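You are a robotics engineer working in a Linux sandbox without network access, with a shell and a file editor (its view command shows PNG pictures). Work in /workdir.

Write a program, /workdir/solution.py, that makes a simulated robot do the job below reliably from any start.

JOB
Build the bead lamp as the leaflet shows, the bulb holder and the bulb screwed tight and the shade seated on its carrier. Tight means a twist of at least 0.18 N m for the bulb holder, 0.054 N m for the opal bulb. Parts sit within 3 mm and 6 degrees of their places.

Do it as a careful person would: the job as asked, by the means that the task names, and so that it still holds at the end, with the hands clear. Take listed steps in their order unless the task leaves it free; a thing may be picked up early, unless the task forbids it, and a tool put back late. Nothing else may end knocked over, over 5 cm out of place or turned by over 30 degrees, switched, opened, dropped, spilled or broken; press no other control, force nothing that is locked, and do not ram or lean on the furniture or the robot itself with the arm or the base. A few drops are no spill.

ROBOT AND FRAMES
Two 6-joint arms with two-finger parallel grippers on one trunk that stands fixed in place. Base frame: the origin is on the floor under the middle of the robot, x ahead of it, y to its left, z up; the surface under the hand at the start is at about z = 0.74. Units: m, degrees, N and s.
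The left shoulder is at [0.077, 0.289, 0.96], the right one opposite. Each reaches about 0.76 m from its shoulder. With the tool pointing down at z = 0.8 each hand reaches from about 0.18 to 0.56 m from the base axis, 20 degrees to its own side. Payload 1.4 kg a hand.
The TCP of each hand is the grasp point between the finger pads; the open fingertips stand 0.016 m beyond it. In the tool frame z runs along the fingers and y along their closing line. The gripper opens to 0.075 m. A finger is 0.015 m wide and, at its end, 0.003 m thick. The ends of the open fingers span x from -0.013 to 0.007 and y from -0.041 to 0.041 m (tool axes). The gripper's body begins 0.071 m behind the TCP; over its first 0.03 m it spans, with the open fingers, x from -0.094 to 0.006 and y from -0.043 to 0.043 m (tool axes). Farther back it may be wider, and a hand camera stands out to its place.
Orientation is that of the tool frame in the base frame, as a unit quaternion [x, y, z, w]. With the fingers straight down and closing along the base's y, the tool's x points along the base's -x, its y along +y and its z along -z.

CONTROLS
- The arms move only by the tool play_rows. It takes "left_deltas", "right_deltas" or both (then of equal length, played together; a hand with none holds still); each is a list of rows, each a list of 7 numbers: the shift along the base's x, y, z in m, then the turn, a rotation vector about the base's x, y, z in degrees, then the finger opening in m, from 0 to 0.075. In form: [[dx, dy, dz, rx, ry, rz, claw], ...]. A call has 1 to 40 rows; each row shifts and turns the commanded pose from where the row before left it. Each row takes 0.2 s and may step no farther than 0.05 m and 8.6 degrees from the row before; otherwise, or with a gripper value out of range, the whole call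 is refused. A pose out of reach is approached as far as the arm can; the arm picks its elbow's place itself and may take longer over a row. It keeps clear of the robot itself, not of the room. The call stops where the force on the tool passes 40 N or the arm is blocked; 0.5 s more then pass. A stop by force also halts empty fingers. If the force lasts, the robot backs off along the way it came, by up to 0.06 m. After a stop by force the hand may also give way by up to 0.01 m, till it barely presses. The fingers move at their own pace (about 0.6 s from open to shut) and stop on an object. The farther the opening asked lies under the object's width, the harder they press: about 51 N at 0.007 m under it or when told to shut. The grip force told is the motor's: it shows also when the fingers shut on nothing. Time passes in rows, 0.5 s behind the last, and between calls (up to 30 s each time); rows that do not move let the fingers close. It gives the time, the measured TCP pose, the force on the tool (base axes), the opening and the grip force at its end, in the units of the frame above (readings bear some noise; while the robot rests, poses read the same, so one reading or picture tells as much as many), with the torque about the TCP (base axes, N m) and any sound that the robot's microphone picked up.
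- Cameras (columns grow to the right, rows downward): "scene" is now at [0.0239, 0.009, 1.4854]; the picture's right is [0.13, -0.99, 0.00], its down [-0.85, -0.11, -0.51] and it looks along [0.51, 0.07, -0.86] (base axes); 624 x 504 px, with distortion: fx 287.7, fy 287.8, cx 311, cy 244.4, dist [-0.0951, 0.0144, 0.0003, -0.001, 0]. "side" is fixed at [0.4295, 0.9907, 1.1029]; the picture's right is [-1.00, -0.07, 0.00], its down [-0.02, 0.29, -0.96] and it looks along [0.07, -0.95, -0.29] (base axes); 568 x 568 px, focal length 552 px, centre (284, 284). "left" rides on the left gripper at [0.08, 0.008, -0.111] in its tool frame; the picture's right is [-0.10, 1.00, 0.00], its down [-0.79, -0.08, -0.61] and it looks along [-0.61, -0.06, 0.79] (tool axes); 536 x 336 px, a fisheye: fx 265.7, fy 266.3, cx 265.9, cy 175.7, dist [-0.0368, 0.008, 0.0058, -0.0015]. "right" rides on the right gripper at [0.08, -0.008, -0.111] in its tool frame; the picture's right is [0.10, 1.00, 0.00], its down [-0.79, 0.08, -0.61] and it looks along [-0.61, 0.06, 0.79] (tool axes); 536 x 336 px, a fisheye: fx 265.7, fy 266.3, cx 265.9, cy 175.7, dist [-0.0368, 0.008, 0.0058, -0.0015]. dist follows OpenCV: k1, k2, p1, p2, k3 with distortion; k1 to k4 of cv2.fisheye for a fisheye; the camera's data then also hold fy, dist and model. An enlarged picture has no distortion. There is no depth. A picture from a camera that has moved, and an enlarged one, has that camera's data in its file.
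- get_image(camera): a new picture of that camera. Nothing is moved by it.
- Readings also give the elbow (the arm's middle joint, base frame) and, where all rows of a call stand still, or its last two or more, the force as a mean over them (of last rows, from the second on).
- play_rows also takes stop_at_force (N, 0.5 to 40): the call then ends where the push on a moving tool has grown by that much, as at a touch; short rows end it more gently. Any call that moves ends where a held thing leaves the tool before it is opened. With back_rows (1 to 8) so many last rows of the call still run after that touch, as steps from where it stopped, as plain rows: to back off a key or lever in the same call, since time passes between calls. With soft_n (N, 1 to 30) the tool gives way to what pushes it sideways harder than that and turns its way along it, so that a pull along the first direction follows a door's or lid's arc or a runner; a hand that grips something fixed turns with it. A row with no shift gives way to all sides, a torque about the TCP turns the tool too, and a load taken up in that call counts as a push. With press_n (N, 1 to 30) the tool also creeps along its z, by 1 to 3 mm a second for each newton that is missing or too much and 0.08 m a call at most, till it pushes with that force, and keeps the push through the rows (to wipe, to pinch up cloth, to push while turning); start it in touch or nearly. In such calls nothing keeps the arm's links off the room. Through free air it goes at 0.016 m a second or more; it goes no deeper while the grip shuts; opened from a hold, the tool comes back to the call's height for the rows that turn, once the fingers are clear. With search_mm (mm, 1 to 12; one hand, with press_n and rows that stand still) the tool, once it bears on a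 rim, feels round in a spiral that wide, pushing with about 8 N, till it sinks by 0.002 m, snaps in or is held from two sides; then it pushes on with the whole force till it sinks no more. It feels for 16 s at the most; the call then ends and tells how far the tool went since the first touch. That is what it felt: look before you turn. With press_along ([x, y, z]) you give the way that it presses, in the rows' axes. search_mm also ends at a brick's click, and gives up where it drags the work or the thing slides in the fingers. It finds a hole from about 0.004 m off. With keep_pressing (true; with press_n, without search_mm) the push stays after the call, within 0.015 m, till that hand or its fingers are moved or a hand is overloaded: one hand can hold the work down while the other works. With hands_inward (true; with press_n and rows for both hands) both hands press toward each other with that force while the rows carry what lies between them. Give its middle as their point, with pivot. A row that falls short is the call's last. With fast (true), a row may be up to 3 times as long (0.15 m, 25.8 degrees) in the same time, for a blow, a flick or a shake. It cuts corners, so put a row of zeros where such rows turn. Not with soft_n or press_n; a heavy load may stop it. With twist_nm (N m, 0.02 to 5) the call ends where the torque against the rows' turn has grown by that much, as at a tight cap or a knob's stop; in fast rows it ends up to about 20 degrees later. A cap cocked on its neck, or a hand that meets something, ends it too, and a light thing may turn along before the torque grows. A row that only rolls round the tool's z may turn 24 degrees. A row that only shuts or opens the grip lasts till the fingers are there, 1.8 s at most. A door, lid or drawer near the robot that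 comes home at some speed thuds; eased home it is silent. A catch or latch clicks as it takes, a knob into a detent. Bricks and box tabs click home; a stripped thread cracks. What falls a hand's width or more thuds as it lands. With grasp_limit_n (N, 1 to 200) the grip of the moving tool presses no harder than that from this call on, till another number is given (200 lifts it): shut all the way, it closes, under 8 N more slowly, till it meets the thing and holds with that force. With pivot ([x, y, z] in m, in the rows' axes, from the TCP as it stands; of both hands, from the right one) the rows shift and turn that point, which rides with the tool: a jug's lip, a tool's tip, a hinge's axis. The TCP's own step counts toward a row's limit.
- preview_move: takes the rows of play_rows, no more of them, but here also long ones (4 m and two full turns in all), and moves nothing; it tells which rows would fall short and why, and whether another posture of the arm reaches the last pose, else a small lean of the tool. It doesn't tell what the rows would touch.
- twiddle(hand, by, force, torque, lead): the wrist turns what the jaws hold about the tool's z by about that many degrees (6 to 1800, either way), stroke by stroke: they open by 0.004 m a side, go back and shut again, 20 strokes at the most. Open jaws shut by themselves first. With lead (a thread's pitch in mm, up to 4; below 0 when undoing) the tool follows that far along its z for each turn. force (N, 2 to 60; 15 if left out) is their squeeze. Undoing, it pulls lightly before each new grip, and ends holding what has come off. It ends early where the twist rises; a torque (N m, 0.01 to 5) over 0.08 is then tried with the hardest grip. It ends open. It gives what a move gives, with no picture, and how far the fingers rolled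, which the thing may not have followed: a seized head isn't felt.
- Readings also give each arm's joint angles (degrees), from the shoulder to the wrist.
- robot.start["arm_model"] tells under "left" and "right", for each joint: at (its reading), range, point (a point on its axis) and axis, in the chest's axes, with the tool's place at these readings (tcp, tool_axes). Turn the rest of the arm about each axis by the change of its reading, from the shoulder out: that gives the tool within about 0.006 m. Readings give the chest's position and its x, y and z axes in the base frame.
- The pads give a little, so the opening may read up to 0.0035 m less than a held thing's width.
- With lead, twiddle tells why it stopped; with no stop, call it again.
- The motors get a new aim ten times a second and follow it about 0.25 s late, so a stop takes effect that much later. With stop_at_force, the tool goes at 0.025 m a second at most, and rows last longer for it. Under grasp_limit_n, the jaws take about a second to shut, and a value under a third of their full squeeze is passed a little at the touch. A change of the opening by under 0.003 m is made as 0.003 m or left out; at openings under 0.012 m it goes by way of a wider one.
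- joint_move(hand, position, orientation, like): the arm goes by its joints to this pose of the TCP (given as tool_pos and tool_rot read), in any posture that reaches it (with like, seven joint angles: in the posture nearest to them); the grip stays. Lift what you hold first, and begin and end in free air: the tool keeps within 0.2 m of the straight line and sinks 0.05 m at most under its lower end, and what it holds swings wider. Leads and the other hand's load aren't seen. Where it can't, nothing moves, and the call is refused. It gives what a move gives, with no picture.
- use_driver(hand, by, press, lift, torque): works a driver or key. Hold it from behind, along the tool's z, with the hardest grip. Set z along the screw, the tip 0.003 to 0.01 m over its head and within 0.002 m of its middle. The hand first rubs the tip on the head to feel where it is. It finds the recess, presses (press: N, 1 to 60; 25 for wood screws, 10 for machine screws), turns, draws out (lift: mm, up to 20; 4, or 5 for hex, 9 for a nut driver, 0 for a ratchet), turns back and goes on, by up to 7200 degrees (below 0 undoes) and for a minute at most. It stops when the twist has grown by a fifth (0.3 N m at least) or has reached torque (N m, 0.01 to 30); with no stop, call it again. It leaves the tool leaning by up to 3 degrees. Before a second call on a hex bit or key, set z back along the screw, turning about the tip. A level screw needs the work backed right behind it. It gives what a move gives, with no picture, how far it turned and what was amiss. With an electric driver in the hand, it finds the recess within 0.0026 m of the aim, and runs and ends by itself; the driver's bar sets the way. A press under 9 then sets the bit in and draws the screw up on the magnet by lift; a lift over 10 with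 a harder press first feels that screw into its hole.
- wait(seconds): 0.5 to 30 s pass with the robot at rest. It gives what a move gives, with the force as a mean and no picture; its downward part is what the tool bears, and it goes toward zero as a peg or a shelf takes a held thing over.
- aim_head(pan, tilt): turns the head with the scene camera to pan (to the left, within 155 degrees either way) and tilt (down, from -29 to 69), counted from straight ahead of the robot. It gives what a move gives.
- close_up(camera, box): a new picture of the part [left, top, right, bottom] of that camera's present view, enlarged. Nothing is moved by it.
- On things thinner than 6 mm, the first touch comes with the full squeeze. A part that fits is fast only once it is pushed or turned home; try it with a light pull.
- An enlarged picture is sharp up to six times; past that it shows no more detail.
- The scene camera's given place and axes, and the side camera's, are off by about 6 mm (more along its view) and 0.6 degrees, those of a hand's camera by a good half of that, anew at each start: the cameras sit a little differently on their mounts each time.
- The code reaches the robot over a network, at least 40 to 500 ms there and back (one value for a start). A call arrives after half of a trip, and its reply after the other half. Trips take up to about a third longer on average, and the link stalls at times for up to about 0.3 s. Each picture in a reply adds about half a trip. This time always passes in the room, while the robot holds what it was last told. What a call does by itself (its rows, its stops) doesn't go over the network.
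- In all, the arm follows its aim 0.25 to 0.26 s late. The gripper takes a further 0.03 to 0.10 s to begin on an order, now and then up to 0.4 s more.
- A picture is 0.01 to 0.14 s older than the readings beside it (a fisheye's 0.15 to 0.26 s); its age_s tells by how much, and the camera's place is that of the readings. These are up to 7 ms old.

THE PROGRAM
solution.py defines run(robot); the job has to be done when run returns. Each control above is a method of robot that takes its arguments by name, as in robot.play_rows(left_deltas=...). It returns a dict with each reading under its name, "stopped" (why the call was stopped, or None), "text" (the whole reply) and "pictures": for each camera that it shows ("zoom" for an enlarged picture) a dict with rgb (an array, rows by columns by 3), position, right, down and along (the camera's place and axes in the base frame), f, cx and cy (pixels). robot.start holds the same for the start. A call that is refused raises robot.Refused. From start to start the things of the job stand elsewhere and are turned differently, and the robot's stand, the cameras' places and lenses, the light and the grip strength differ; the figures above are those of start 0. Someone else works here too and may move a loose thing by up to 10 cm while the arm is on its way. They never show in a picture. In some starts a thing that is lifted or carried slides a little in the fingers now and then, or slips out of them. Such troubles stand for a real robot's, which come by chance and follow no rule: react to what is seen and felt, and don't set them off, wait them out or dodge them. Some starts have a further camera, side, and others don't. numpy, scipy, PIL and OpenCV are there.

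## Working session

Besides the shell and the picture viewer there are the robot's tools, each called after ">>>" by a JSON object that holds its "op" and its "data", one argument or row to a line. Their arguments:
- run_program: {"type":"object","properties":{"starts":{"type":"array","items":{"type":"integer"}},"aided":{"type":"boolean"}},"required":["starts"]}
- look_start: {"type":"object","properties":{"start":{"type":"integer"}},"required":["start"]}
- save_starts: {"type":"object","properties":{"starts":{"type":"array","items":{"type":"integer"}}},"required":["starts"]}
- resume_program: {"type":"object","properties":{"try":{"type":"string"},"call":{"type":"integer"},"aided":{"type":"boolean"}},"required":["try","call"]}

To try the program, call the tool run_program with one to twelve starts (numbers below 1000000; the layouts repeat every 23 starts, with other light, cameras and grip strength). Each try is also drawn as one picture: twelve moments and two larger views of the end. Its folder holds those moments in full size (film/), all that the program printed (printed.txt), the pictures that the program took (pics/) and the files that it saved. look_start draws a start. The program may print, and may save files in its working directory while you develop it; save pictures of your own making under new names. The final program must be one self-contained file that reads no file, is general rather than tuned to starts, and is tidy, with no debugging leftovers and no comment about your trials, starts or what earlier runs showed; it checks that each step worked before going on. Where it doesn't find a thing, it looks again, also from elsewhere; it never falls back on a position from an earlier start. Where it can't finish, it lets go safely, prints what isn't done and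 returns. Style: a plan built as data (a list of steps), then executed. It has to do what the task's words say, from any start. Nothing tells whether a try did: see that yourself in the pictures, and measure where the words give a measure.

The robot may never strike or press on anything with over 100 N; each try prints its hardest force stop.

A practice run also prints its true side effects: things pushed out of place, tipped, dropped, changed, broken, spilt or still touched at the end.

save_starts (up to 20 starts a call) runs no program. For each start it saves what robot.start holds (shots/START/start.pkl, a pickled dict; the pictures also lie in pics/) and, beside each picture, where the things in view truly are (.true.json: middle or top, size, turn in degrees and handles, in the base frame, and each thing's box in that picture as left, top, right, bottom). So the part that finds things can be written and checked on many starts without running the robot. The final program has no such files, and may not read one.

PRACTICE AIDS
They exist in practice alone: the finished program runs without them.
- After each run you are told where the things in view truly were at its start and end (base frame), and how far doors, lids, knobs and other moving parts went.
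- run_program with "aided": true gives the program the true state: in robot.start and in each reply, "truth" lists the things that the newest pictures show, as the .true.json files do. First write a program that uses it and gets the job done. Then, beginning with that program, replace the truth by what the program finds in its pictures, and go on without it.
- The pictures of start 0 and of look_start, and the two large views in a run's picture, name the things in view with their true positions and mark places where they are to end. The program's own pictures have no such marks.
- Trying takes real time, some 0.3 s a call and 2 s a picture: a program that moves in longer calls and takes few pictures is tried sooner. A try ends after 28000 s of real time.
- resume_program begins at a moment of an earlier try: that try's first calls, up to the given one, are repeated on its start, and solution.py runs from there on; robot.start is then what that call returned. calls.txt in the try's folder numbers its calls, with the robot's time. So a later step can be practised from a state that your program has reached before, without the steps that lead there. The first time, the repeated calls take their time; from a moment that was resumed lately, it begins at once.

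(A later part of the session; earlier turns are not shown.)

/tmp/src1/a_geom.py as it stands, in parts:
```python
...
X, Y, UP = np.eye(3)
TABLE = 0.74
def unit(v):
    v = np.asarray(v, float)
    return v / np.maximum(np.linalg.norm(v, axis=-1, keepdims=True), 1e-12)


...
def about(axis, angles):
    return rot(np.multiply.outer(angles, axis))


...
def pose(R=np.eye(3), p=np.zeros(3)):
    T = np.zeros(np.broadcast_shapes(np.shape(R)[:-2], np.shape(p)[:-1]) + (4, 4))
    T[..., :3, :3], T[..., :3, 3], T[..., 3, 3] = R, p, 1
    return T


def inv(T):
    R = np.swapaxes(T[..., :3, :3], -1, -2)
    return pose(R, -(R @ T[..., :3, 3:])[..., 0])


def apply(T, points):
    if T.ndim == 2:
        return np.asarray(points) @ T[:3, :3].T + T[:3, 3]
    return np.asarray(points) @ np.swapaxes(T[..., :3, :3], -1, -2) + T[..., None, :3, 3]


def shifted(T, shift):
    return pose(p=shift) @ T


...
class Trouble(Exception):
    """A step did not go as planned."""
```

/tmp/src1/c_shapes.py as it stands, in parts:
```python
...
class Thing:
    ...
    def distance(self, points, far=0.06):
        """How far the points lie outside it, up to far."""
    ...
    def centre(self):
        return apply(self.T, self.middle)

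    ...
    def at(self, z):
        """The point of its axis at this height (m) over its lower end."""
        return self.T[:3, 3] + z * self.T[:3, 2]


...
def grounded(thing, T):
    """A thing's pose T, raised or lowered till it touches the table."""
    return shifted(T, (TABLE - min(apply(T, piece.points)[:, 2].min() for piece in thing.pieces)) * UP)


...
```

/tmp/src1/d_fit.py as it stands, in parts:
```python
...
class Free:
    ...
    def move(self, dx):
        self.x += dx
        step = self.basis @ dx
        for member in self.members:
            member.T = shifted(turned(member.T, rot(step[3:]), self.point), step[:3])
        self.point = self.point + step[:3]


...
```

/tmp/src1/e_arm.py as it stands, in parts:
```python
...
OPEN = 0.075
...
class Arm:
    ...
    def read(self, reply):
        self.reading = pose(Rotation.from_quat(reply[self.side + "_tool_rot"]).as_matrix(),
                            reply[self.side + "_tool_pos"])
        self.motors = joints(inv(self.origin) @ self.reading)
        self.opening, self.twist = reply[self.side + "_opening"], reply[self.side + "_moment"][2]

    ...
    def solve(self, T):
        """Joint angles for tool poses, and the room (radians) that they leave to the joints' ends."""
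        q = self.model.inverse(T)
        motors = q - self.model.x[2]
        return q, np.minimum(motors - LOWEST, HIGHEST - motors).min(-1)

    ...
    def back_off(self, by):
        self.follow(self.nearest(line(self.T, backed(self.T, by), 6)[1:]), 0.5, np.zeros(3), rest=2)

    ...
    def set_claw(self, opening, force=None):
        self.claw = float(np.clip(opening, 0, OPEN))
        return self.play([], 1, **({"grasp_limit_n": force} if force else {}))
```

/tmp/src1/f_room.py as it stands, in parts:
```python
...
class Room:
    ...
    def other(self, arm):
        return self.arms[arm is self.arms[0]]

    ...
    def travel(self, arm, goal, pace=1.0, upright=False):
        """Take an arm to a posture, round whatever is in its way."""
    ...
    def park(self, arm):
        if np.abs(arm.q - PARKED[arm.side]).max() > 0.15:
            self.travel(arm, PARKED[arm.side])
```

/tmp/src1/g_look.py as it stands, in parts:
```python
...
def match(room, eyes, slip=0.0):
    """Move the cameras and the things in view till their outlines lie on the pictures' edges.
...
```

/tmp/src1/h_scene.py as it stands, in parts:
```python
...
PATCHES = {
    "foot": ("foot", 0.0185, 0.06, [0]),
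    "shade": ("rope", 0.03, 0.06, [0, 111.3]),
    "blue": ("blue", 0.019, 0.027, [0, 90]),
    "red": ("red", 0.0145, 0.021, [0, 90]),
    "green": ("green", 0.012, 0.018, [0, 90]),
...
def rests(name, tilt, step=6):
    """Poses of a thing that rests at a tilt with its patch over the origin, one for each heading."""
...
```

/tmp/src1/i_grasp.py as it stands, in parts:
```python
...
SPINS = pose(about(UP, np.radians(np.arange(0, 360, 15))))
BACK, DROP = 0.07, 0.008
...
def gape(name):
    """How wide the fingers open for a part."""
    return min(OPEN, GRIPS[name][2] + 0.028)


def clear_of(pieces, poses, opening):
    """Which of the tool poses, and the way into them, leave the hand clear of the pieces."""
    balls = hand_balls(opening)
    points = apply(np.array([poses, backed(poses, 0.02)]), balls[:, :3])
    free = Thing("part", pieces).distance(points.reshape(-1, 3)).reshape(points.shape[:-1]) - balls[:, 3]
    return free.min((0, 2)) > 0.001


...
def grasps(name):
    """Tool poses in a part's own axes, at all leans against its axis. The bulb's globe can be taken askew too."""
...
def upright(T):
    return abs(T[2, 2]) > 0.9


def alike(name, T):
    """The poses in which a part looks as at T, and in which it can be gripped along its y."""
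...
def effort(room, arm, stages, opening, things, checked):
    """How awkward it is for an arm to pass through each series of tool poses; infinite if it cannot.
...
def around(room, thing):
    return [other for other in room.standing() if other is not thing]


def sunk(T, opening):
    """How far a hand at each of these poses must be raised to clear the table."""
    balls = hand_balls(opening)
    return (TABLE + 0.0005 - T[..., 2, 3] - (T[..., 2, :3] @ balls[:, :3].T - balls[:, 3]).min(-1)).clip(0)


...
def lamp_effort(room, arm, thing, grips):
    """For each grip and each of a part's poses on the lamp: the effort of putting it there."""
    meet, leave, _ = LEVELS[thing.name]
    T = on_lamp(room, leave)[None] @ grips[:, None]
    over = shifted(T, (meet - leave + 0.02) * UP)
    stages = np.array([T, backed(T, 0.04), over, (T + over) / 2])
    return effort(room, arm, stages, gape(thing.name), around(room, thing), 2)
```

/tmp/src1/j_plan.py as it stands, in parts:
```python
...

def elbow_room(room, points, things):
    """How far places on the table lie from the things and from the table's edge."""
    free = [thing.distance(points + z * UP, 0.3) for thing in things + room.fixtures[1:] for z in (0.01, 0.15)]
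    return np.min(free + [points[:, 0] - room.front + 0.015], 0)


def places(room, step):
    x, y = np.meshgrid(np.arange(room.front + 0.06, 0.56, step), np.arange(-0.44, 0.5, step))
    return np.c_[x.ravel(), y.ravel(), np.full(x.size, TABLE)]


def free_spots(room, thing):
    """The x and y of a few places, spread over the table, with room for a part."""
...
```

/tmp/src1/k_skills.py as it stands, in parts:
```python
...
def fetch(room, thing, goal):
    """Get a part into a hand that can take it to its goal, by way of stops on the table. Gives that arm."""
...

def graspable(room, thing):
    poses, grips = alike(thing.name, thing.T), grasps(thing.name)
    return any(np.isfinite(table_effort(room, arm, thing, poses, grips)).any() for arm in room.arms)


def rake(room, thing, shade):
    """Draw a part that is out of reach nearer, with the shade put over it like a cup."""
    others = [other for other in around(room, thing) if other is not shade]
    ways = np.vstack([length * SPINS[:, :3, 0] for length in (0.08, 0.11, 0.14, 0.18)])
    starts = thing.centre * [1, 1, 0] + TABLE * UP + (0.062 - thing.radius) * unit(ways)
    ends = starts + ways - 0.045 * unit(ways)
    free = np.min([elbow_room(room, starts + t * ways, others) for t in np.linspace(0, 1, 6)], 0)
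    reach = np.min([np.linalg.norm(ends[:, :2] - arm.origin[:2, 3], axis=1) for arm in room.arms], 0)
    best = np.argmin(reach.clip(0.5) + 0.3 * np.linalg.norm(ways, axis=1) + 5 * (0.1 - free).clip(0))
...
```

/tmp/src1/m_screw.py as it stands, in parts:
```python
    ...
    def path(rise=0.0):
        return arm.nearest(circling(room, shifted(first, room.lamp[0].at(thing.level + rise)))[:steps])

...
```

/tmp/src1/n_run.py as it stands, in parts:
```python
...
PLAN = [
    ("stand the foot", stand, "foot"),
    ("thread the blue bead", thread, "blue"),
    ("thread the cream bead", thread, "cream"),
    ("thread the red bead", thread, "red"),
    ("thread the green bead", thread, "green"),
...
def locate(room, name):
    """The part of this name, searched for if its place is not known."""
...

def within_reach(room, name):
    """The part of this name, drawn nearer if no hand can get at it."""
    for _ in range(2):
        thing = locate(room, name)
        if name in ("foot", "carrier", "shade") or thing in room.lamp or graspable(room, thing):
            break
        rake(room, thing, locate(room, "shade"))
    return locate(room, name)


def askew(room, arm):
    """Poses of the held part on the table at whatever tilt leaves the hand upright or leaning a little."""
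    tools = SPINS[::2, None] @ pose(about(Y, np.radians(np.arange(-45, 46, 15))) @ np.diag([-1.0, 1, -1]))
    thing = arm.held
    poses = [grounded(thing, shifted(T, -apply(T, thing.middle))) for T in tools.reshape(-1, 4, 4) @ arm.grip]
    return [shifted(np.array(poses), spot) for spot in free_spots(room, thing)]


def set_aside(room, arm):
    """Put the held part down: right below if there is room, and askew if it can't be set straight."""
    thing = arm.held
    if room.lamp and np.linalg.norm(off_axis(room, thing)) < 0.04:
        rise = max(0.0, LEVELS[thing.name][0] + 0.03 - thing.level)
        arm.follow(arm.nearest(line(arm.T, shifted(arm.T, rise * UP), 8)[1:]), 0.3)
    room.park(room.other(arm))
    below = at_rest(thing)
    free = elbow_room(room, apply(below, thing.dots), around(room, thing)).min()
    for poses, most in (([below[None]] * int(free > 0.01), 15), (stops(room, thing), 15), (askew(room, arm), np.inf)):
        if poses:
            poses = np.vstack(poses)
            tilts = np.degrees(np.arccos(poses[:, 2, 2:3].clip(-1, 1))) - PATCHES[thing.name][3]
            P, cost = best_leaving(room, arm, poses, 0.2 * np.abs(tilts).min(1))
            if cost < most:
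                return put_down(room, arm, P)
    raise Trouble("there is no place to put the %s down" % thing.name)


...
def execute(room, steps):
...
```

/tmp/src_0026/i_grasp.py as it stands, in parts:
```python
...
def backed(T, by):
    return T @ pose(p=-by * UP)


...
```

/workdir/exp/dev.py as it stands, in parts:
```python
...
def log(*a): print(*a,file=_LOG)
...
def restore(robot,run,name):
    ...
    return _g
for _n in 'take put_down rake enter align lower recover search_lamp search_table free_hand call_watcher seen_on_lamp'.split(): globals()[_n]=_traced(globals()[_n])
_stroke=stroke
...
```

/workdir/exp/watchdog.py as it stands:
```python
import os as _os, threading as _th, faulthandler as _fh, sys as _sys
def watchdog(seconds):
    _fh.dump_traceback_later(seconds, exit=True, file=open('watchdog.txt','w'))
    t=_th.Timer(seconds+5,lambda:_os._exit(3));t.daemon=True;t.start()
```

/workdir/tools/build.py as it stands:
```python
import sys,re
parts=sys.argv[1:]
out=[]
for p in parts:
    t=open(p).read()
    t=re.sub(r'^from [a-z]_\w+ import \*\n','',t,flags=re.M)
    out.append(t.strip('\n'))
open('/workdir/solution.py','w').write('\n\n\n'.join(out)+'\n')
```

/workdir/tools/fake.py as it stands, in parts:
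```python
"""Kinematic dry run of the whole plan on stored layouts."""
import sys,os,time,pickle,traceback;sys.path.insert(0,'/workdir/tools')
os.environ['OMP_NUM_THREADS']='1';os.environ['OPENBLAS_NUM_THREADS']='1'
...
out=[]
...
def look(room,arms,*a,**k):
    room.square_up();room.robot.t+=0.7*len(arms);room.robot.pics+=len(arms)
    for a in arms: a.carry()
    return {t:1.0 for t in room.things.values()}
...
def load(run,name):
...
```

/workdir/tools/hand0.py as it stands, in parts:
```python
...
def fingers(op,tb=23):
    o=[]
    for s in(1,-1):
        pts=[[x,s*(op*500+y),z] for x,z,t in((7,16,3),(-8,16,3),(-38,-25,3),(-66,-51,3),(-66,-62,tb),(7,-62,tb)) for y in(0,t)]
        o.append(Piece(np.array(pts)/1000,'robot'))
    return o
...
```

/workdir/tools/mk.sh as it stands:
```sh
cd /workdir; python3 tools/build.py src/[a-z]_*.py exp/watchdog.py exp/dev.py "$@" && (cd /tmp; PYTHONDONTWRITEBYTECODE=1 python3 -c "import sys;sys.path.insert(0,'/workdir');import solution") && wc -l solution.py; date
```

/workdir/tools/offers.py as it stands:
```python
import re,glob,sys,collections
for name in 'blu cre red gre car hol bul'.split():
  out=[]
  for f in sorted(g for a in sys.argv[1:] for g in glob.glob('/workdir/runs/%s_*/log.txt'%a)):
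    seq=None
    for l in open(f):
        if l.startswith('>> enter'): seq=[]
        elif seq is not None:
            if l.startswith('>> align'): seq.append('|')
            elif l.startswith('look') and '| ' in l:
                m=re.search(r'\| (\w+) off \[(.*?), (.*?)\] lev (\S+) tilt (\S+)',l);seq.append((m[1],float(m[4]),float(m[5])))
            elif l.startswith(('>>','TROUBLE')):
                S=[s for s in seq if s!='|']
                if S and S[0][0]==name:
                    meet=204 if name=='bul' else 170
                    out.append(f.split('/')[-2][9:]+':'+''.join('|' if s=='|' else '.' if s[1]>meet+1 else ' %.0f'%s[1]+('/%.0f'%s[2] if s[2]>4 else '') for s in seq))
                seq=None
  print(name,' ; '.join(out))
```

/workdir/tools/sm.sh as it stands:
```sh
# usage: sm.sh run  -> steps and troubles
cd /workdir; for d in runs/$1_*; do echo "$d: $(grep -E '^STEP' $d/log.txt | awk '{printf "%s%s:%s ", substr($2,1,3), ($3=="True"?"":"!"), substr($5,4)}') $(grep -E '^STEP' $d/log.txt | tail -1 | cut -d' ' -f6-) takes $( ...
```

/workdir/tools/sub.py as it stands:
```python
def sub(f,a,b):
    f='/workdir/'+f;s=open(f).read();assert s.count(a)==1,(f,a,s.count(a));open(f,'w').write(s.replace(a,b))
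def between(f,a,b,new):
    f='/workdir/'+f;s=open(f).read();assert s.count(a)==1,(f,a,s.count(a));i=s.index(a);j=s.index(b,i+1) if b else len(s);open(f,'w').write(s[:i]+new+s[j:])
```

```bash
cd /workdir; sh tools/sm.sh 028; grep -E "^(SURVEY|TROUB|STEP|>> (take|put|rake))" runs/028_start59/log.txt | cut -c1-420; python3 tools/offers.py 028
```

```text
runs/028_start46: foo:83 blu:57 cre:51 red:60 gre:59 car:62 hol:308 bul:230 sha:53  real=945 cpu=117 takes 10 aligns 10
runs/028_start47: foo:53 blu:54 cre:81 red:64 gre:48 car:72 hol:303 bul:254 sha:61  real=993 cpu=117 takes 10 aligns 13
runs/028_start48: foo:95 blu:74 cre:89 red:56 gre:60 car:65 hol:306 bul:337 sha:61  real=1062 cpu=136 takes 12 aligns 10
runs/028_start49: foo:74 blu:69 cre:60 red:62 gre:62 car:62 hol:310 bul:365 sha:67  real=1020 cpu=122 takes 11 aligns 10
runs/028_start50: foo:114 blu:67 cre:75 red:63 gre:70 car:124 hol:307 bul:308 sha:65  real=1070 cpu=135 takes 12 aligns 10
runs/028_start51: foo:53 blu:54 cre:50 red:50 gre:49 car:53 hol:273 bul:236 sha:53  real=817 cpu=89 takes 9 aligns 9
runs/028_start52: foo:58 blu:64 cre:60 red:54 gre:82 car:73 hol:322 bul:254 sha:55  real=951 cpu=102 takes 10 aligns 9
runs/028_start53: foo:54 blu:46 cre:51 red:59 gre:62 car:54 hol:283 bul:397 sha:54  real=982 cpu=113 takes 12 aligns 10
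runs/028_start54: foo:57 blu:54 cre:55 red:64 gre:54 car:65 hol:278 bul:263 sha:76  real=988 cpu=123 takes 10 aligns 11
runs/028_start55: foo:66 blu:62 cre:112 red:85 gre:87 car:65 hol:377 bul:306 sha:121  real=1066 cpu=111 takes 14 aligns 10
runs/028_start56: foo:52 blu:44 cre:80 red:63 gre:64 car:60 hol:295 bul:217 sha:74  real=946 cpu=112 takes 12 aligns 10
runs/028_start59: foo:104 blu:51 cre:112 red:65 gre:114 car:71 hol!:9  real=569 cpu=79 takes 11 aligns 5
SURVEY 1 front 0.286 {'foot': [0.503, 0.061, 0.825, 0], 'shade': [0.552, -0.371, 0.806, 0], 'blue': [0.626, 0.107, 0.759, 0], 'red': [0.404, 0.259, 0.754, 0], 'green': [0.699, 0.001, 0.752, 0], 'block': [0.555, -0.18, 0.751, 0], 'bulb': [0.368, -0.093, 0.758, 71], 'cream': [0.375, 0.165, 0.756, 0], 'holder': [0.36, 0.058, 0.753, 90], 'carrier': [0.489, 0.469, 0.748, 0]} 8.9s
>> take  right bulb  
>> put_down  right 
>> take  left foot  
TROUBLE t=65 the foot is not where it was @ stand>bring>fetch>take
SURVEY 2 front 0.286 {'shade': [0.553, -0.374, 0.806, 0], 'blue': [0.629, 0.109, 0.759, 0], 'red': [0.404, 0.26, 0.755, 0], 'green': [0.702, 0.001, 0.752, 0], 'block': [0.556, -0.182, 0.751, 0], 'bulb': [0.438, -0.271, 0.758, 71], 'cream': [0.375, 0.166, 0.757, 0], 'holder': [0.359, 0.058, 0.753, 90], 'carrier': [0.489, 0.469, 0.748, 0], 'foot': [0.479, 0.116, 0.825, 0]} 1.1s
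>> take  left foot  
>> put_down  left 
STEP foot True t=104 dt=104 real=131 cpu=20
>> take  left blue  
STEP blue True t=155 dt=51 real=187 cpu=28
>> take  right cream  
TROUBLE t=180 the cream slipped out of the fingers @ thread>hover>travel>follow>follow>play
SURVEY 3 front 0.286 {'shade': [0.552, -0.374, 0.806, 0], 'blue': [0.362, -0.107, 0.781, 0], 'red': [0.403, 0.261, 0.754, 0], 'green': [0.699, 0.001, 0.752, 0], 'block': [0.556, -0.182, 0.751, 0], 'bulb': [0.438, -0.271, 0.758, 71], 'carrier': [0.487, 0.469, 0.748, 0], 'foot': [0.362, -0.107, 0.825, 0], 'cream': [0.466, 0.11, 0.756, 0], 'holder': [0.354, -0.027, 0.753, 90]} 1.9s
>> take  left cream  
TROUBLE t=206 the cream slipped out of the fingers @ thread>hover>fetch>take>move>follow>follow>play
SURVEY 4 front 0.286 {'shade': [0.552, -0.374, 0.806, 0], 'blue': [0.362, -0.108, 0.781, 0], 'red': [0.403, 0.261, 0.755, 0], 'green': [0.699, 0.001, 0.752, 0], 'block': [0.556, -0.182, 0.751, 0], 'bulb': [0.438, -0.27, 0.758, 71], 'carrier': [0.487, 0.469, 0.748, 0], 'foot': [0.362, -0.107, 0.825, 0], 'holder': [0.353, -0.027, 0.754, 90], 'cream': [0.463, 0.115, 0.756, 0]} 2.0s
>> take  left cream  
STEP cream True t=267 dt=112 real=287 cpu=43
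>> take  left red  
STEP red True t=332 dt=65 real=370 cpu=55
>> rake  green shade
>> take  right shade  
>> put_down  right 
SURVEY 5 front 0.286 {'shade': [0.404, 0.26, 0.806, 0], 'blue': [0.363, -0.109, 0.781, 0], 'red': [0.363, -0.109, 0.848, 0], 'block': [0.555, -0.181, 0.751, 0], 'bulb': [0.438, -0.271, 0.758, 71], 'carrier': [0.487, 0.472, 0.748, 0], 'foot': [0.363, -0.109, 0.825, 0], 'holder': [0.353, -0.026, 0.754, 92], 'cream': [0.363, -0.109, 0.817, 0], 'green': [0.531, 0.047, 0.752, 0]} 1.4s
>> take  left green  
STEP green True t=445 dt=114 real=477 cpu=65
>> take  left carrier  
STEP carrier True t=516 dt=71 real=553 cpu=77
>> rake  holder shade
TROUBLE t=516 the holder is out of the hands' reach @ within_reach>rake
SURVEY 6 front 0.286 {'shade': [0.404, 0.258, 0.806, 0], 'blue': [0.363, -0.108, 0.781, 0], 'red': [0.363, -0.108, 0.848, 0], 'block': [0.556, -0.181, 0.751, 0], 'bulb': [0.438, -0.27, 0.758, 71], 'carrier': [0.363, -0.108, 0.894, 0], 'foot': [0.363, -0.107, 0.825, 0], 'holder': [0.354, -0.027, 0.754, 92], 'cream': [0.363, -0.108, 0.817, 0], 'green': [0.363, -0.108, 0.874, 0]} 0.5s
>> rake  holder shade
TROUBLE t=525 the holder is out of the hands' reach @ within_reach>rake
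SURVEY 7 front 0.286 {'shade': [0.404, 0.258, 0.806, 0], 'blue': [0.363, -0.108, 0.781, 0], 'red': [0.363, -0.108, 0.848, 0], 'block': [0.556, -0.181, 0.751, 0], 'bulb': [0.438, -0.27, 0.758, 71], 'carrier': [0.363, -0.108, 0.894, 0], 'foot': [0.363, -0.107, 0.825, 0], 'holder': [0.354, -0.027, 0.754, 92], 'cream': [0.363, -0.108, 0.817, 0], 'green': [0.363, -0.108, 0.874, 0]} 0.6s
>> rake  holder shade
TROUBLE t=525 the holder is out of the hands' reach @ within_reach>rake
SURVEY 8 front 0.286 {'shade': [0.404, 0.258, 0.806, 0], 'blue': [0.363, -0.108, 0.781, 0], 'red': [0.363, -0.108, 0.848, 0], 'block': [0.556, -0.181, 0.751, 0], 'bulb': [0.438, -0.27, 0.758, 71], 'carrier': [0.363, -0.108, 0.894, 0], 'foot': [0.363, -0.107, 0.825, 0], 'holder': [0.354, -0.027, 0.754, 92], 'cream': [0.363, -0.108, 0.817, 0], 'green': [0.363, -0.108, 0.874, 0]} 0.7s
>> rake  holder shade
TROUBLE t=525 the holder is out of the hands' reach @ within_reach>rake
STEP holder False t=525 dt=9 real=569 cpu=79
blu 46:|. 160 ; 47:|. 161 ; 48:|... 160 ; 49:|.. 162 ; 50:|. 160 ; 51:|. 160 ; 52:|. 161 ; 53:|. 158 ; 54:|.. 160 ; 55:|. 160 ; 56:|. 158 ; 59:|. 161
cre 46:|. 159 ; 47:|. 168 168.|... 162 ; 48:|. 171. 168 163 ; 49:|. 160 ; 50:|... 159 ; 51:|. 159 ; 52:|. 162 ; 53:|.. 159 ; 54:|. 160 ; 55:|.. 160 ; 56:|.. 162 ; 59:|. 156
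red 46:|. 159 ; 47:|.. 161 ; 48:|. 162 ; 49:|. 159 ; 50:|.. 160 ; 51:|. 160 ; 52:|. 161 ; 53:|.. 160 ; 54:|... 164 157 ; 55:|. 160 ; 56:|.. 160 ; 59:| 171... 162
gre 46:|. 171 163 ; 47:|. 158 ; 48:|. 160 ; 49:|.. 161 ; 50:|. 158 ; 51:|. 159 ; 52:|.... 158 ; 53:|... 162 ; 54:|. 161 ; 55:|. 161 ; 56:|.. 160 ; 59:|. 160
car 46:|. 163 ; 47:|.... 163 ; 48:|. 161 ; 49:|. 160 ; 50:| 170.. 168 168.|... 162 ; 51:|. 160 ; 52:|... 160 ; 53:|. 160 ; 54:|.. 161 ; 55:|. 160 ; 56:|. 161 ; 59:|.... 162
hol 46:|. 168 169.|. 166 ; 47:|. 169 169.|. 169 169.|. 166 ; 48:|. 166 ; 49:|. 168 168 ; 50:|. 168 ; 51:|. 166 ; 52:|. 166 ; 53:|. 166 ; 54:|. 166 ; 55:|.. 168 ; 56:|. 166
bul 46:|. 195 ; 47:|. 196 ; 48:|.. 196 ; 49:|.... 196 ; 50:|. 195 ; 51:| 204/5. 198 ; 52:|. 196 ; 53:|. 195 ; 54:|.. 195 ; 55:|. 195 ; 56:|. 196
```

View /workdir/runs/028_start59/film.png

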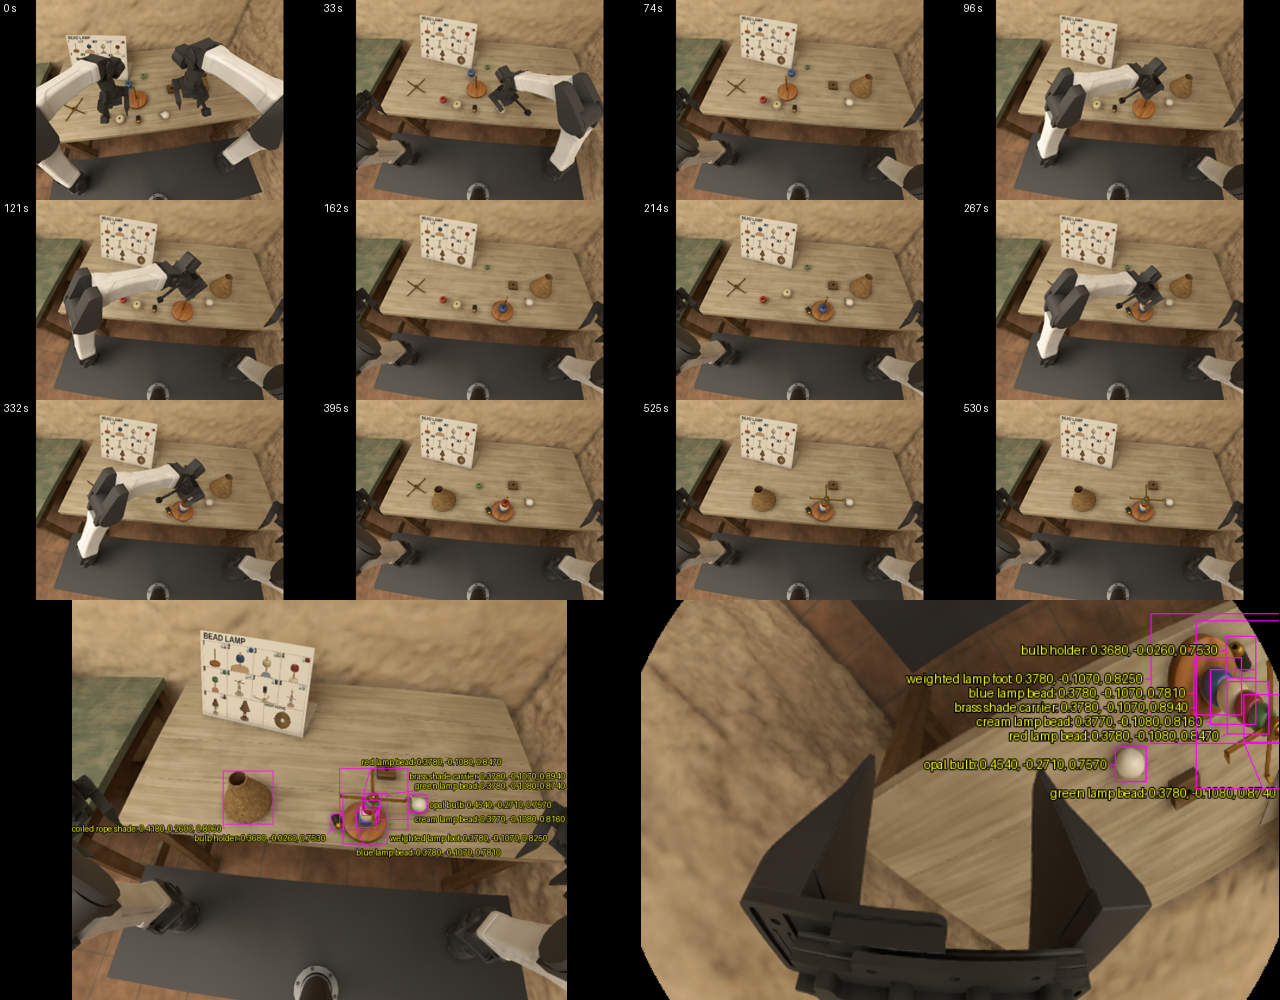

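```bash
cd /workdir; cat > tools/slips.py <<'E'
import re,glob,sys,ast
for f in sorted(g for a in sys.argv[1:] for g in glob.glob('/workdir/runs/%s_*/log.txt'%a)):
    L=open(f).read().split('\n')
    for i,l in enumerate(L):
        m=re.match(r'TROUBLE t=(\d+) the (\w+) (slipped|is not where|has slid)',l) or re.match(r'TROUBLE t=(\d+) the fingers (?:missed) the (\w+) (@)',l)
        if m:
            prev=[x for x in L[:i] if x.startswith('  #')];p=re.search(r'\[(.*?)\]',prev[-1])[1]
            grip=[x for x in prev if 'grasp_limit' in x][-1:] ;tg=float(re.search(r't=(\S+)',grip[0])[1]) if grip else 0
            g=re.search(r'\} \[(.*?)\]',grip[0])[1] if grip else ''
            sv=[x for x in L[i:] if x.startswith('SURVEY')][:1]
            d=ast.literal_eval(sv[0][sv[0].index('{'):sv[0].rindex('}')+1]) if sv else {}
            print(f.split('/')[-2][1:3]+'_'+f.split('/')[-2][9:],m[2],m[3],l.split('>')[-4] if m[3]=='slipped' else '','dt %.0f'%(int(m[1])-tg),'from',g if m[3]=='slipped' else '','tcp',p,'->',d.get(m[2]),'foot',d.get('foot',[0,0])[:2])
E
python3 tools/slips.py 024 025 026 027 028 | grep -v "is not where"; python3 tools/slips.py 024 025 026 027 028 | grep -c "is not where"; ls -d runs/02[4-8]_* | wc -l
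```

```text
26_1 blue slipped travel dt 8 from 0.3867, 0.2779, 0.7576 tcp 0.4513, 0.1149, 0.8777 -> [0.439, 0.2, 0.759, 0] foot [0.336, -0.107]
26_10 foot slipped travel dt 8 from 0.4238, 0.154, 0.8783 tcp 0.371, 0.0488, 0.9475 -> [0.376, 0.097, 0.825, 0] foot [0.376, 0.097]
27_11 carrier slipped travel dt 4 from 0.4478, 0.4812, 0.7695 tcp 0.4964, 0.3821, 0.8462 -> [0.461, 0.443, 0.748, 0] foot [0.293, -0.131]
27_12 cream has slid  dt 2 from  tcp 0.4575, 0.3763, 0.792 -> [0.447, 0.373, 0.756, 0] foot [0.332, -0.056]
27_20 blue slipped travel dt 5 from 0.2773, 0.0873, 0.7577 tcp 0.3141, 0.0099, 0.9153 -> [0.284, 0.059, 0.759, 0] foot [0.29, -0.12]
27_22 red slipped move dt 2 from 0.3975, 0.3433, 0.7596 tcp 0.3945, 0.3435, 0.7965 -> [0.384, 0.339, 0.754, 0] foot [0.369, 0.091]
28_49 bulb has slid  dt 2 from  tcp 0.2806, -0.1393, 0.7994 -> [0.291, -0.148, 0.758, 71] foot [0.281, 0.034]
28_50 shade @  dt -0 from  tcp 0.4401, -0.2355, 0.8672 -> [0.434, -0.23, 0.806, 0] foot [0.604, 0.022]
28_55 cream slipped move dt 3 from 0.5929, 0.1507, 0.7586 tcp 0.5914, 0.1516, 0.7928 -> [0.593, 0.149, 0.756, 0] foot [0.333, 0.073]
28_55 shade slipped travel dt 5 from 0.4049, -0.2217, 0.8779 tcp 0.4189, -0.1734, 0.9932 -> [0.406, -0.217, 0.806, 0] foot [0.332, 0.071]
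28_56 cream slipped travel dt 4 from 0.6032, 0.3157, 0.7633 tcp 0.5746, 0.2263, 0.853 -> [0.591, 0.258, 0.756, 0] foot [0.282, -0.018]
28_59 cream slipped travel dt 5 from 0.3874, 0.1683, 0.7622 tcp 0.4037, 0.0328, 0.9377 -> [0.466, 0.11, 0.756, 0] foot [0.362, -0.107]
28_59 cream slipped move dt 2 from 0.4794, 0.1015, 0.7677 tcp 0.4772, 0.102, 0.8036 -> [0.463, 0.115, 0.756, 0] foot [0.362, -0.107]
14
38
```

```bash
cd /workdir; cat > /tmp/p3.py <<'E'
import sys;sys.path.insert(0,'/workdir/tools')
from sub import *
between('src/k_skills.py','def graspable','def rake','''def graspable(room, thing, others):
    """Whether a hand can get at a part between these other things."""
    T = (alike(thing.name, thing.T)[None] @ grasps(thing.name)[:, None]).reshape(-1, 4, 4)
    stages = np.array([T, backed(T, BACK / 2), backed(T, BACK), shifted(T, 0.03 * UP)])
    return any(np.isfinite(effort(room, arm, stages, gape(thing.name), others, 3)).any() for arm in room.arms)


def nudge(room, thing):
    """Push a part that is hemmed in out into the open, with the flat of the shut fingers."""
    others, dots = around(room, thing), apply(thing.T, thing.dots)
    aim, tools = thing.at(PATCHES[thing.name][1]), leaning(np.arange(-60, 61, 10))
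    best = (np.inf, None, None, None)
    for way, length in itertools.product(SPINS[:, :3, 0], (0.05, 0.08)):
        free = [elbow_room(room, dots + t * length * way, others, (0.0,)).min() for t in np.linspace(0, 1, 9)]
        if min(free) < min(free[0], 0.005) - 0.002 or free[-1] < free[0] + 0.01:
            continue
        T = tools[np.abs(tools[:, :3, 1] @ way) > 0.99]
        tip = (aim + (((dots - aim) @ way).min() - 0.014) * way) * [1, 1, 0] + TABLE * UP
        T = shifted(backed(T, 0.016), tip)
        T = shifted(T, (sunk(T, 0.0)[:, None] + 0.003) * UP)
        push = (length + 0.012) * way
        for arm in room.arms:
            cost = effort(room, arm, np.array([T, backed(T, BACK / 2), backed(T, BACK)]), 0.0, others + [thing], 3)
            cost += effort(room, arm, np.array([shifted(T, t * push) for t in (0.3, 0.65, 1)]), 0.0, others, 3)
            cost += 200 * max(0.04 - free[-1], 0) + (0 if upright(thing.T) else 3 - 3 * abs(way @ thing.axis))
            if cost.min() < best[0]:
                best = (cost.min(), arm, inv(thing.T) @ T[cost.argmin()], push)
    _, arm, G, push = best
    if arm is None:
        raise Trouble("no hand can get at the %s" % thing.name)
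    room.park(room.other(arm))
    arm.set_claw(0.0, 15)
    room.travel(arm, arm.solve(backed(thing.T @ G, BACK))[0])
    for back, thing.doubt in ((0.03, 0.006), (0.0, 0.002)):
        look(room, [arm], thing)
        arm.move(backed(thing.T @ G, back), 0.3, rest=2)
    arm.move(shifted(thing.T @ G, push), 0.1, free=False)
    thing.T = shifted(thing.T, push)
    arm.move(shifted(arm.T, -0.008 * unit(push)), 0.2)
    arm.back_off(BACK)
    arm.set_claw(OPEN)
    del room.things[thing.name]


''')
between('src/j_plan.py','def elbow_room','def places','''def elbow_room(room, points, things, heights=(0.01, 0.15)):
    """How far places on the table, at these heights over it, lie from the things and from the table's edge."""
    free = [thing.distance(points + z * UP, 0.3) for thing in things + room.fixtures[1:] for z in heights]
    return np.min(free + [points[:, 0] - room.front + 0.015], 0)


''')
sub('src/i_grasp.py','def clear_of','''def leaning(leans):
    """Tool poses at the origin that lean by these degrees from straight down, at all headings."""
    return (SPINS[:, None] @ pose(about(Y, np.radians(leans)) @ np.diag([-1.0, 1, -1]))).reshape(-1, 4, 4)


def clear_of''')
between('src/n_run.py','def within_reach','def set_aside','''def within_reach(room, name):
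    """The part of this name, pushed into the open or drawn nearer if no hand can get at it."""
    for _ in range(3):
        thing = locate(room, name)
        if name == "foot" or thing in room.lamp or graspable(room, thing, around(room, thing)):
            break
        if name in ("carrier", "shade") or graspable(room, thing, []):
            nudge(room, thing)
        else:
            rake(room, thing, locate(room, "shade"))
    return locate(room, name)


def askew(room, arm):
    """Poses of the held part on the table at whatever tilt leaves the hand upright or leaning a little."""
    thing, poses = arm.held, leaning(np.arange(-45, 46, 15)) @ arm.grip
    poses = np.array([grounded(thing, shifted(T, -apply(T, thing.middle))) for T in poses])
    return [shifted(poses, spot) for spot in free_spots(room, thing)]


''')
E
python3 /tmp/p3.py; cat > /tmp/t12.py <<'E'
import sys;sys.path.insert(0,'/workdir/tools')
import fake as F, numpy as np, time
from fake import *
_n=F.nudge
def nud(room,t):
    c=t.centre;_n(room,t);room.things[t.name]=t;F.out.append('NUDGE%s'%(100*(t.centre-c)[:2]).round().astype(int).tolist())
F.nudge=nud
rng=np.random.default_rng(int(sys.argv[1]))
for i in range(int(sys.argv[2])):
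    run='028_start%d'%rng.choice([46,47,48,49,50,51,52,53,54,55,56]);name=str(rng.choice(['holder','bulb','cream','green']))
    room=F.load(run,name);t=room.things[name];foot=room.things['foot']
    for a in room.arms: room.robot.open[a.side]=a.opening
    a=rng.uniform(0,2*np.pi);d=np.array([np.cos(a),np.sin(a),0])
    T=pose(about(UP,a+np.pi/2*rng.choice([1,-1])+rng.normal(0,0.25)))@rests(name,71 if name=='bulb' else 90)[0]
    for r in np.arange(0.07,0.15,0.001):
        t.T=shifted(T,foot.at(0)*[1,1,0]+r*d)
        if foot.distance(apply(t.T,t.dots)).min()>0.0005: break
    if elbow_room(room,apply(t.T,t.dots),around(room,t),(0,)).min()<0 or t.centre[0]<room.front+0.005: continue
    F.out.clear();t0=time.time();c=t.centre
    try:
        t=F.within_reach(room,name);arm=fetch(room,t,lambda arm,grips:lamp_effort(room,arm,t,grips));res='ok'
    except Trouble as e: res='FAIL %s'%e
    print(run[4:],name,'at %3d'%np.degrees(a),c[:2].round(2),' '.join(F.out),res,'%.0fs'%(time.time()-t0),flush=True)
E
(timeout 500 python3 /tmp/t12.py 1 40 > /tmp/f1.txt 2>&1 & timeout 500 python3 /tmp/t12.py 2 40 > /tmp/f2.txt 2>&1; wait; cat /tmp/f1.txt /tmp/f2.txt | cut -c1-160 | sort -k2,2 -k4,4n)
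```

```text
start46 bulb at   3 [ 0.41 -0.07] NUDGE[6, -2] bulR14 ok 1s
start56 bulb at  67 [0.33 0.06] NUDGE[9, -2] bulR15 ok 1s
start55 bulb at 107 [0.32 0.15] NUDGE[9, 2] bulL10 ok 1s
start54 bulb at 108 [0.36 0.06] NUDGE[9, 2] bulL4 ok 1s
start51 bulb at 138 [0.25 0.17]  FAIL no hand can get at the bulb 0s
start47 bulb at 223 [ 0.23 -0.16]  FAIL no hand can get at the bulb 0s
start56 bulb at 227 [ 0.23 -0.09]  FAIL no hand can get at the bulb 0s
start51 bulb at 230 [0.26 0.06]  FAIL no hand can get at the bulb 0s
start54 bulb at 248 [ 0.36 -0.11]  FAIL no hand can get at the bulb 1s
start54 bulb at 261 [ 0.38 -0.11] NUDGE[5, -3] bulR4 ok 2s
start54 bulb at 262 [ 0.38 -0.11] NUDGE[5, -3] bulR4 ok 2s
start55 bulb at 274 [ 0.33 -0.02]  FAIL no hand can get at the bulb 1s
start55 bulb at 276 [ 0.33 -0.01]  FAIL no hand can get at the bulb 1s
start51 bulb at 279 [0.35 0.04] NUDGE[9, 0] bulL25 ok 1s
start46 bulb at 282 [ 0.36 -0.17]  FAIL no hand can get at the bulb 1s
start55 cream at   2 [0.42 0.08] NUDGE[3, -5] creL38 ok 1s
start55 cream at   8 [0.42 0.09] NUDGE[7, -7] creL39 ok 1s
start46 cream at  38 [ 0.4  -0.03] NUDGE[6, 0] creL44 ok 1s
start50 cream at  53 [ 0.44 -0.07] NUDGE[9, 2] creL38 ok 1s
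start54 cream at  68 [0.41 0.05] NUDGE[9, 0] creL45 ok 1s
start48 cream at  93 [ 0.37 -0.02] NUDGE[9, 2] creR44 ok 1s
start47 cream at 223 [ 0.23 -0.17]  FAIL no hand can get at the cream 0s
start55 cream at 271 [ 0.33 -0.02] NUDGE[-5, -3] creR14 ok 1s
start49 cream at 289 [ 0.31 -0.05] NUDGE[6, -2] creL26 ok 1s
start50 cream at 296 [ 0.43 -0.22] NUDGE[6, 0] creR41 ok 1s
start48 cream at 300 [ 0.43 -0.18]  FAIL no hand can get at the cream 0s
start48 cream at 305 [ 0.43 -0.18]  FAIL no hand can get at the cream 0s
start52 cream at 320 [ 0.35 -0.17] NUDGE[-5, -8] creR27 ok 1s
start49 cream at 326 [ 0.36 -0.02] NUDGE[-7, -7] creL32 ok 1s
start51 cream at 342 [0.41 0.09] NUDGE[6, -2] creL24 ok 1s
start52 cream at 346 [ 0.37 -0.14] NUDGE[6, 2] creR38 ok 1s
start54 green at  14 [ 0.46 -0.01] NUDGE[9, 2] greR38 ok 1s
start55 green at  22 [0.41 0.11] NUDGE[7, -7] greL42 ok 1s
start50 green at  65 [ 0.42 -0.06] NUDGE[9, 0] greR38 ok 1s
start53 green at  77 [0.4  0.14] NUDGE[9, 0] greL42 ok 1s
start47 green at  94 [ 0.29 -0.03] NUDGE[9, 2] greR29 ok 1s
start46 green at 118 [ 0.29 -0.01]  FAIL no hand can get at the green 0s
start52 green at 146 [ 0.21 -0.07]  FAIL no hand can get at the green 0s
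start54 green at 221 [ 0.32 -0.08]  FAIL no hand can get at the green 0s
start53 green at 227 [ 0.32 -0.01] NUDGE[7, -7] greL41 ok 1s
start51 green at 245 [0.29 0.04] NUDGE[9, -2] greR5 ok 1s
start50 green at 270 [ 0.39 -0.22] NUDGE[9, -2] greR39 ok 1s
start55 green at 284 [ 0.35 -0.01] NUDGE[-7, -7] greR12 ok 1s
start50 green at 297 [ 0.43 -0.21] NUDGE[-7, -7] greR17 ok 1s
start48 green at 310 [ 0.43 -0.17]  FAIL no hand can get at the green 0s
start56 green at 312 [ 0.34 -0.08] NUDGE[-7, -7] greL36 ok 2s
start53 holder at  37 [0.44 0.11] NUDGE[9, -2] holL11 FAIL the left arm has no clear way 3s
start47 holder at  73 [ 0.33 -0.04] NUDGE[9, 0] holL11 holL38 ok 4s
start48 holder at  92 [ 0.38 -0.03] NUDGE[9, 2] holL17 holR33 ok 3s
start55 holder at  98 [0.33 0.15] NUDGE[9, 2] holL15 holL39 ok 3s
start55 holder at 114 [0.31 0.15] NUDGE[9, 2] holL21 holL38 ok 3s
start48 holder at 140 [ 0.31 -0.06]  FAIL no hand can get at the holder 0s
start54 holder at 142 [0.31 0.01]  FAIL no hand can get at the holder 0s
start53 holder at 151 [0.31 0.1 ]  FAIL no hand can get at the holder 0s
start47 holder at 152 [ 0.23 -0.07]  FAIL no hand can get at the holder 0s
start51 holder at 252 [0.31 0.04] NUDGE[-4, -4] holR36 holR21 ok 3s
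start47 holder at 299 [ 0.33 -0.18] NUDGE[-7, -7] holR29 ok 1s
start52 holder at 321 [ 0.34 -0.17] NUDGE[6, 2] holR20 ok 1s
start52 holder at 347 [ 0.36 -0.13] NUDGE[6, 2] holR8 holR39 ok 4s
start53 holder at 349 [0.46 0.03] NUDGE[6, -2] NUDGE[6, 0] holL50 ok 1s
```

```bash
cd /workdir; cat > /tmp/p4.py <<'E'
import sys;sys.path.insert(0,'/workdir/tools')
from sub import *
sub('src/k_skills.py','if min(free) < min(free[0], 0.005) - 0.002 or free[-1] < free[0] + 0.01:','if min(free) < -0.007 or free[-1] < free[0] + 0.006:')
sub('src/k_skills.py','T = tools[np.abs(tools[:, :3, 1] @ way) > 0.99]','T = tools[np.abs(tools[:, :3, 1] @ way) > 0.6]')
sub('src/k_skills.py','''            cost += 200 * max(0.04 - free[-1], 0) + (0 if upright(thing.T) else 3 - 3 * abs(way @ thing.axis))
''','''            cost += 200 * max(0.04 - free[-1], 0) - 8 * np.abs(T[:, :3, 1] @ way) - 3 * abs(way @ thing.axis)
''')
E
python3 /tmp/p4.py; (timeout 500 python3 /tmp/t12.py 1 40 > /tmp/f1.txt 2>&1 & timeout 500 python3 /tmp/t12.py 2 40 > /tmp/f2.txt 2>&1; wait; cat /tmp/f1.txt /tmp/f2.txt | cut -c1-160 | sort -k2,2 -k4,4n | grep -E "FAIL|NUDGE.*NUDGE|Error"; cat /tmp/f1.txt /tmp/f2.txt | wc -l)
```

```text
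start51 bulb at 138 [0.25 0.17]  FAIL no hand can get at the bulb 1s
start47 bulb at 223 [ 0.23 -0.16]  FAIL no hand can get at the bulb 1s
start56 bulb at 227 [ 0.23 -0.09]  FAIL no hand can get at the bulb 2s
start51 bulb at 230 [0.26 0.06]  FAIL no hand can get at the bulb 1s
start55 bulb at 276 [ 0.33 -0.01]  FAIL no hand can get at the bulb 3s
start46 bulb at 282 [ 0.36 -0.17]  FAIL no hand can get at the bulb 3s
start47 cream at 223 [ 0.23 -0.17]  FAIL no hand can get at the cream 1s
start52 green at 146 [ 0.21 -0.07]  FAIL no hand can get at the green 1s
start48 green at 310 [ 0.43 -0.17] NUDGE[-4, -4] NUDGE[-5, -3] greR8 ok 2s
start53 holder at  37 [0.44 0.11] NUDGE[8, -5] NUDGE[5, -3] holL29 holR14 ok 7s
start47 holder at  73 [ 0.33 -0.04] NUDGE[-7, 7] NUDGE[6, -2] holR11 ok 8s
start54 holder at 142 [0.31 0.01]  FAIL no hand can get at the holder 1s
start47 holder at 152 [ 0.23 -0.07]  FAIL no hand can get at the holder 1s
start51 holder at 252 [0.31 0.04] NUDGE[9, -2] NUDGE[6, -2] NUDGE[-6, 0] FAIL no hand can get the holder to its place 7s
60
```

```bash
cd /workdir; grep SAVED runs/028_start59/log.txt; sed -i "s/for _n in 'take put_down rake/for _n in 'take put_down nudge rake/" exp/dev.py; cat > exp/res.py <<'E'
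TRIES = 3
def run(robot):
    watchdog(900)
    room=restore(robot,'028_start59','holder')
    execute(room,PLAN[6:])
E
sh tools/mk.sh exp/res.py; tail -3 runs/028_start59/calls.txt; grep -n "" runs/028_start59/calls.txt | sed -n '1,3p'
```

```text
SAVED foot 0
SAVED blue 65
SAVED cream 103
SAVED red 181
SAVED green 240
SAVED carrier 311
SAVED holder 375
2457 solution.py
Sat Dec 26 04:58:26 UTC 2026
398 529.7 s close_up
399 529.9 s close_up
400 530.1 s close_up
1:1 0.1 s get_image
2:2 0.3 s get_image
3:3 3.3 s play_rows
```

>>> {"op": "resume_program", "data": {
  "try": "runs/028_start59",
  "call": 375,
  "aided": true
}}

```text
start 59: the program ran to its end; ended at 882 s after 176 calls; force stops 0; side effects: none; picture: runs/029_start59/film.png
truly, at the start (base frame, m): weighted lamp foot middle [0.518, 0.062, 0.825], turned -5.0 degrees; blue lamp bead middle [0.642, 0.109, 0.759], turned 100.0 degrees; cream lamp bead middle [0.389, 0.167, 0.756], turned 113.0 degrees; red lamp bead middle [0.418, 0.26, 0.754], turned 13.0 degrees; green lamp bead middle [0.715, 0.001, 0.752], turned 125.0 degrees; brass shade carrier middle [0.503, 0.472, 0.748], turned 62.0 degrees; coiled rope shade middle [0.567, -0.372, 0.806], turned -42.0 degrees; bulb holder middle [0.374, 0.059, 0.753], turned 155.0 degrees; opal bulb middle [0.383, -0.093, 0.757], turned 119.0 degrees; drilled bulb block middle [0.57, -0.18, 0.751], turned -90.0 degrees
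truly, at the end (base frame, m): weighted lamp foot middle [0.378, -0.107, 0.825], turned -35.0 degrees; blue lamp bead middle [0.378, -0.107, 0.781], turned 52.0 degrees; cream lamp bead middle [0.377, -0.108, 0.816], turned 156.0 degrees; red lamp bead middle [0.378, -0.108, 0.847], turned -36.0 degrees; green lamp bead middle [0.378, -0.108, 0.874], turned 103.0 degrees; brass shade carrier middle [0.378, -0.107, 0.894], turned 0.0 degrees; coiled rope shade middle [0.419, 0.265, 0.806], turned 37.0 degrees; bulb holder middle [0.368, -0.026, 0.753], turned -65.0 degrees; opal bulb middle [0.454, -0.271, 0.757], turned 82.0 degrees
TROUBLE t=633 no hand can get the holder to its place @ screw>thread>hover>fetch>start
TROUBLE t=757 no hand can get the holder to its place @ screw>thread>hover>fetch>start
TROUBLE t=881 no hand can get the holder to its place @ screw>thread>hover>fetch>start
Given up. Not done: screw on the bulb holder, screw in the bulb, seat the shade.
```

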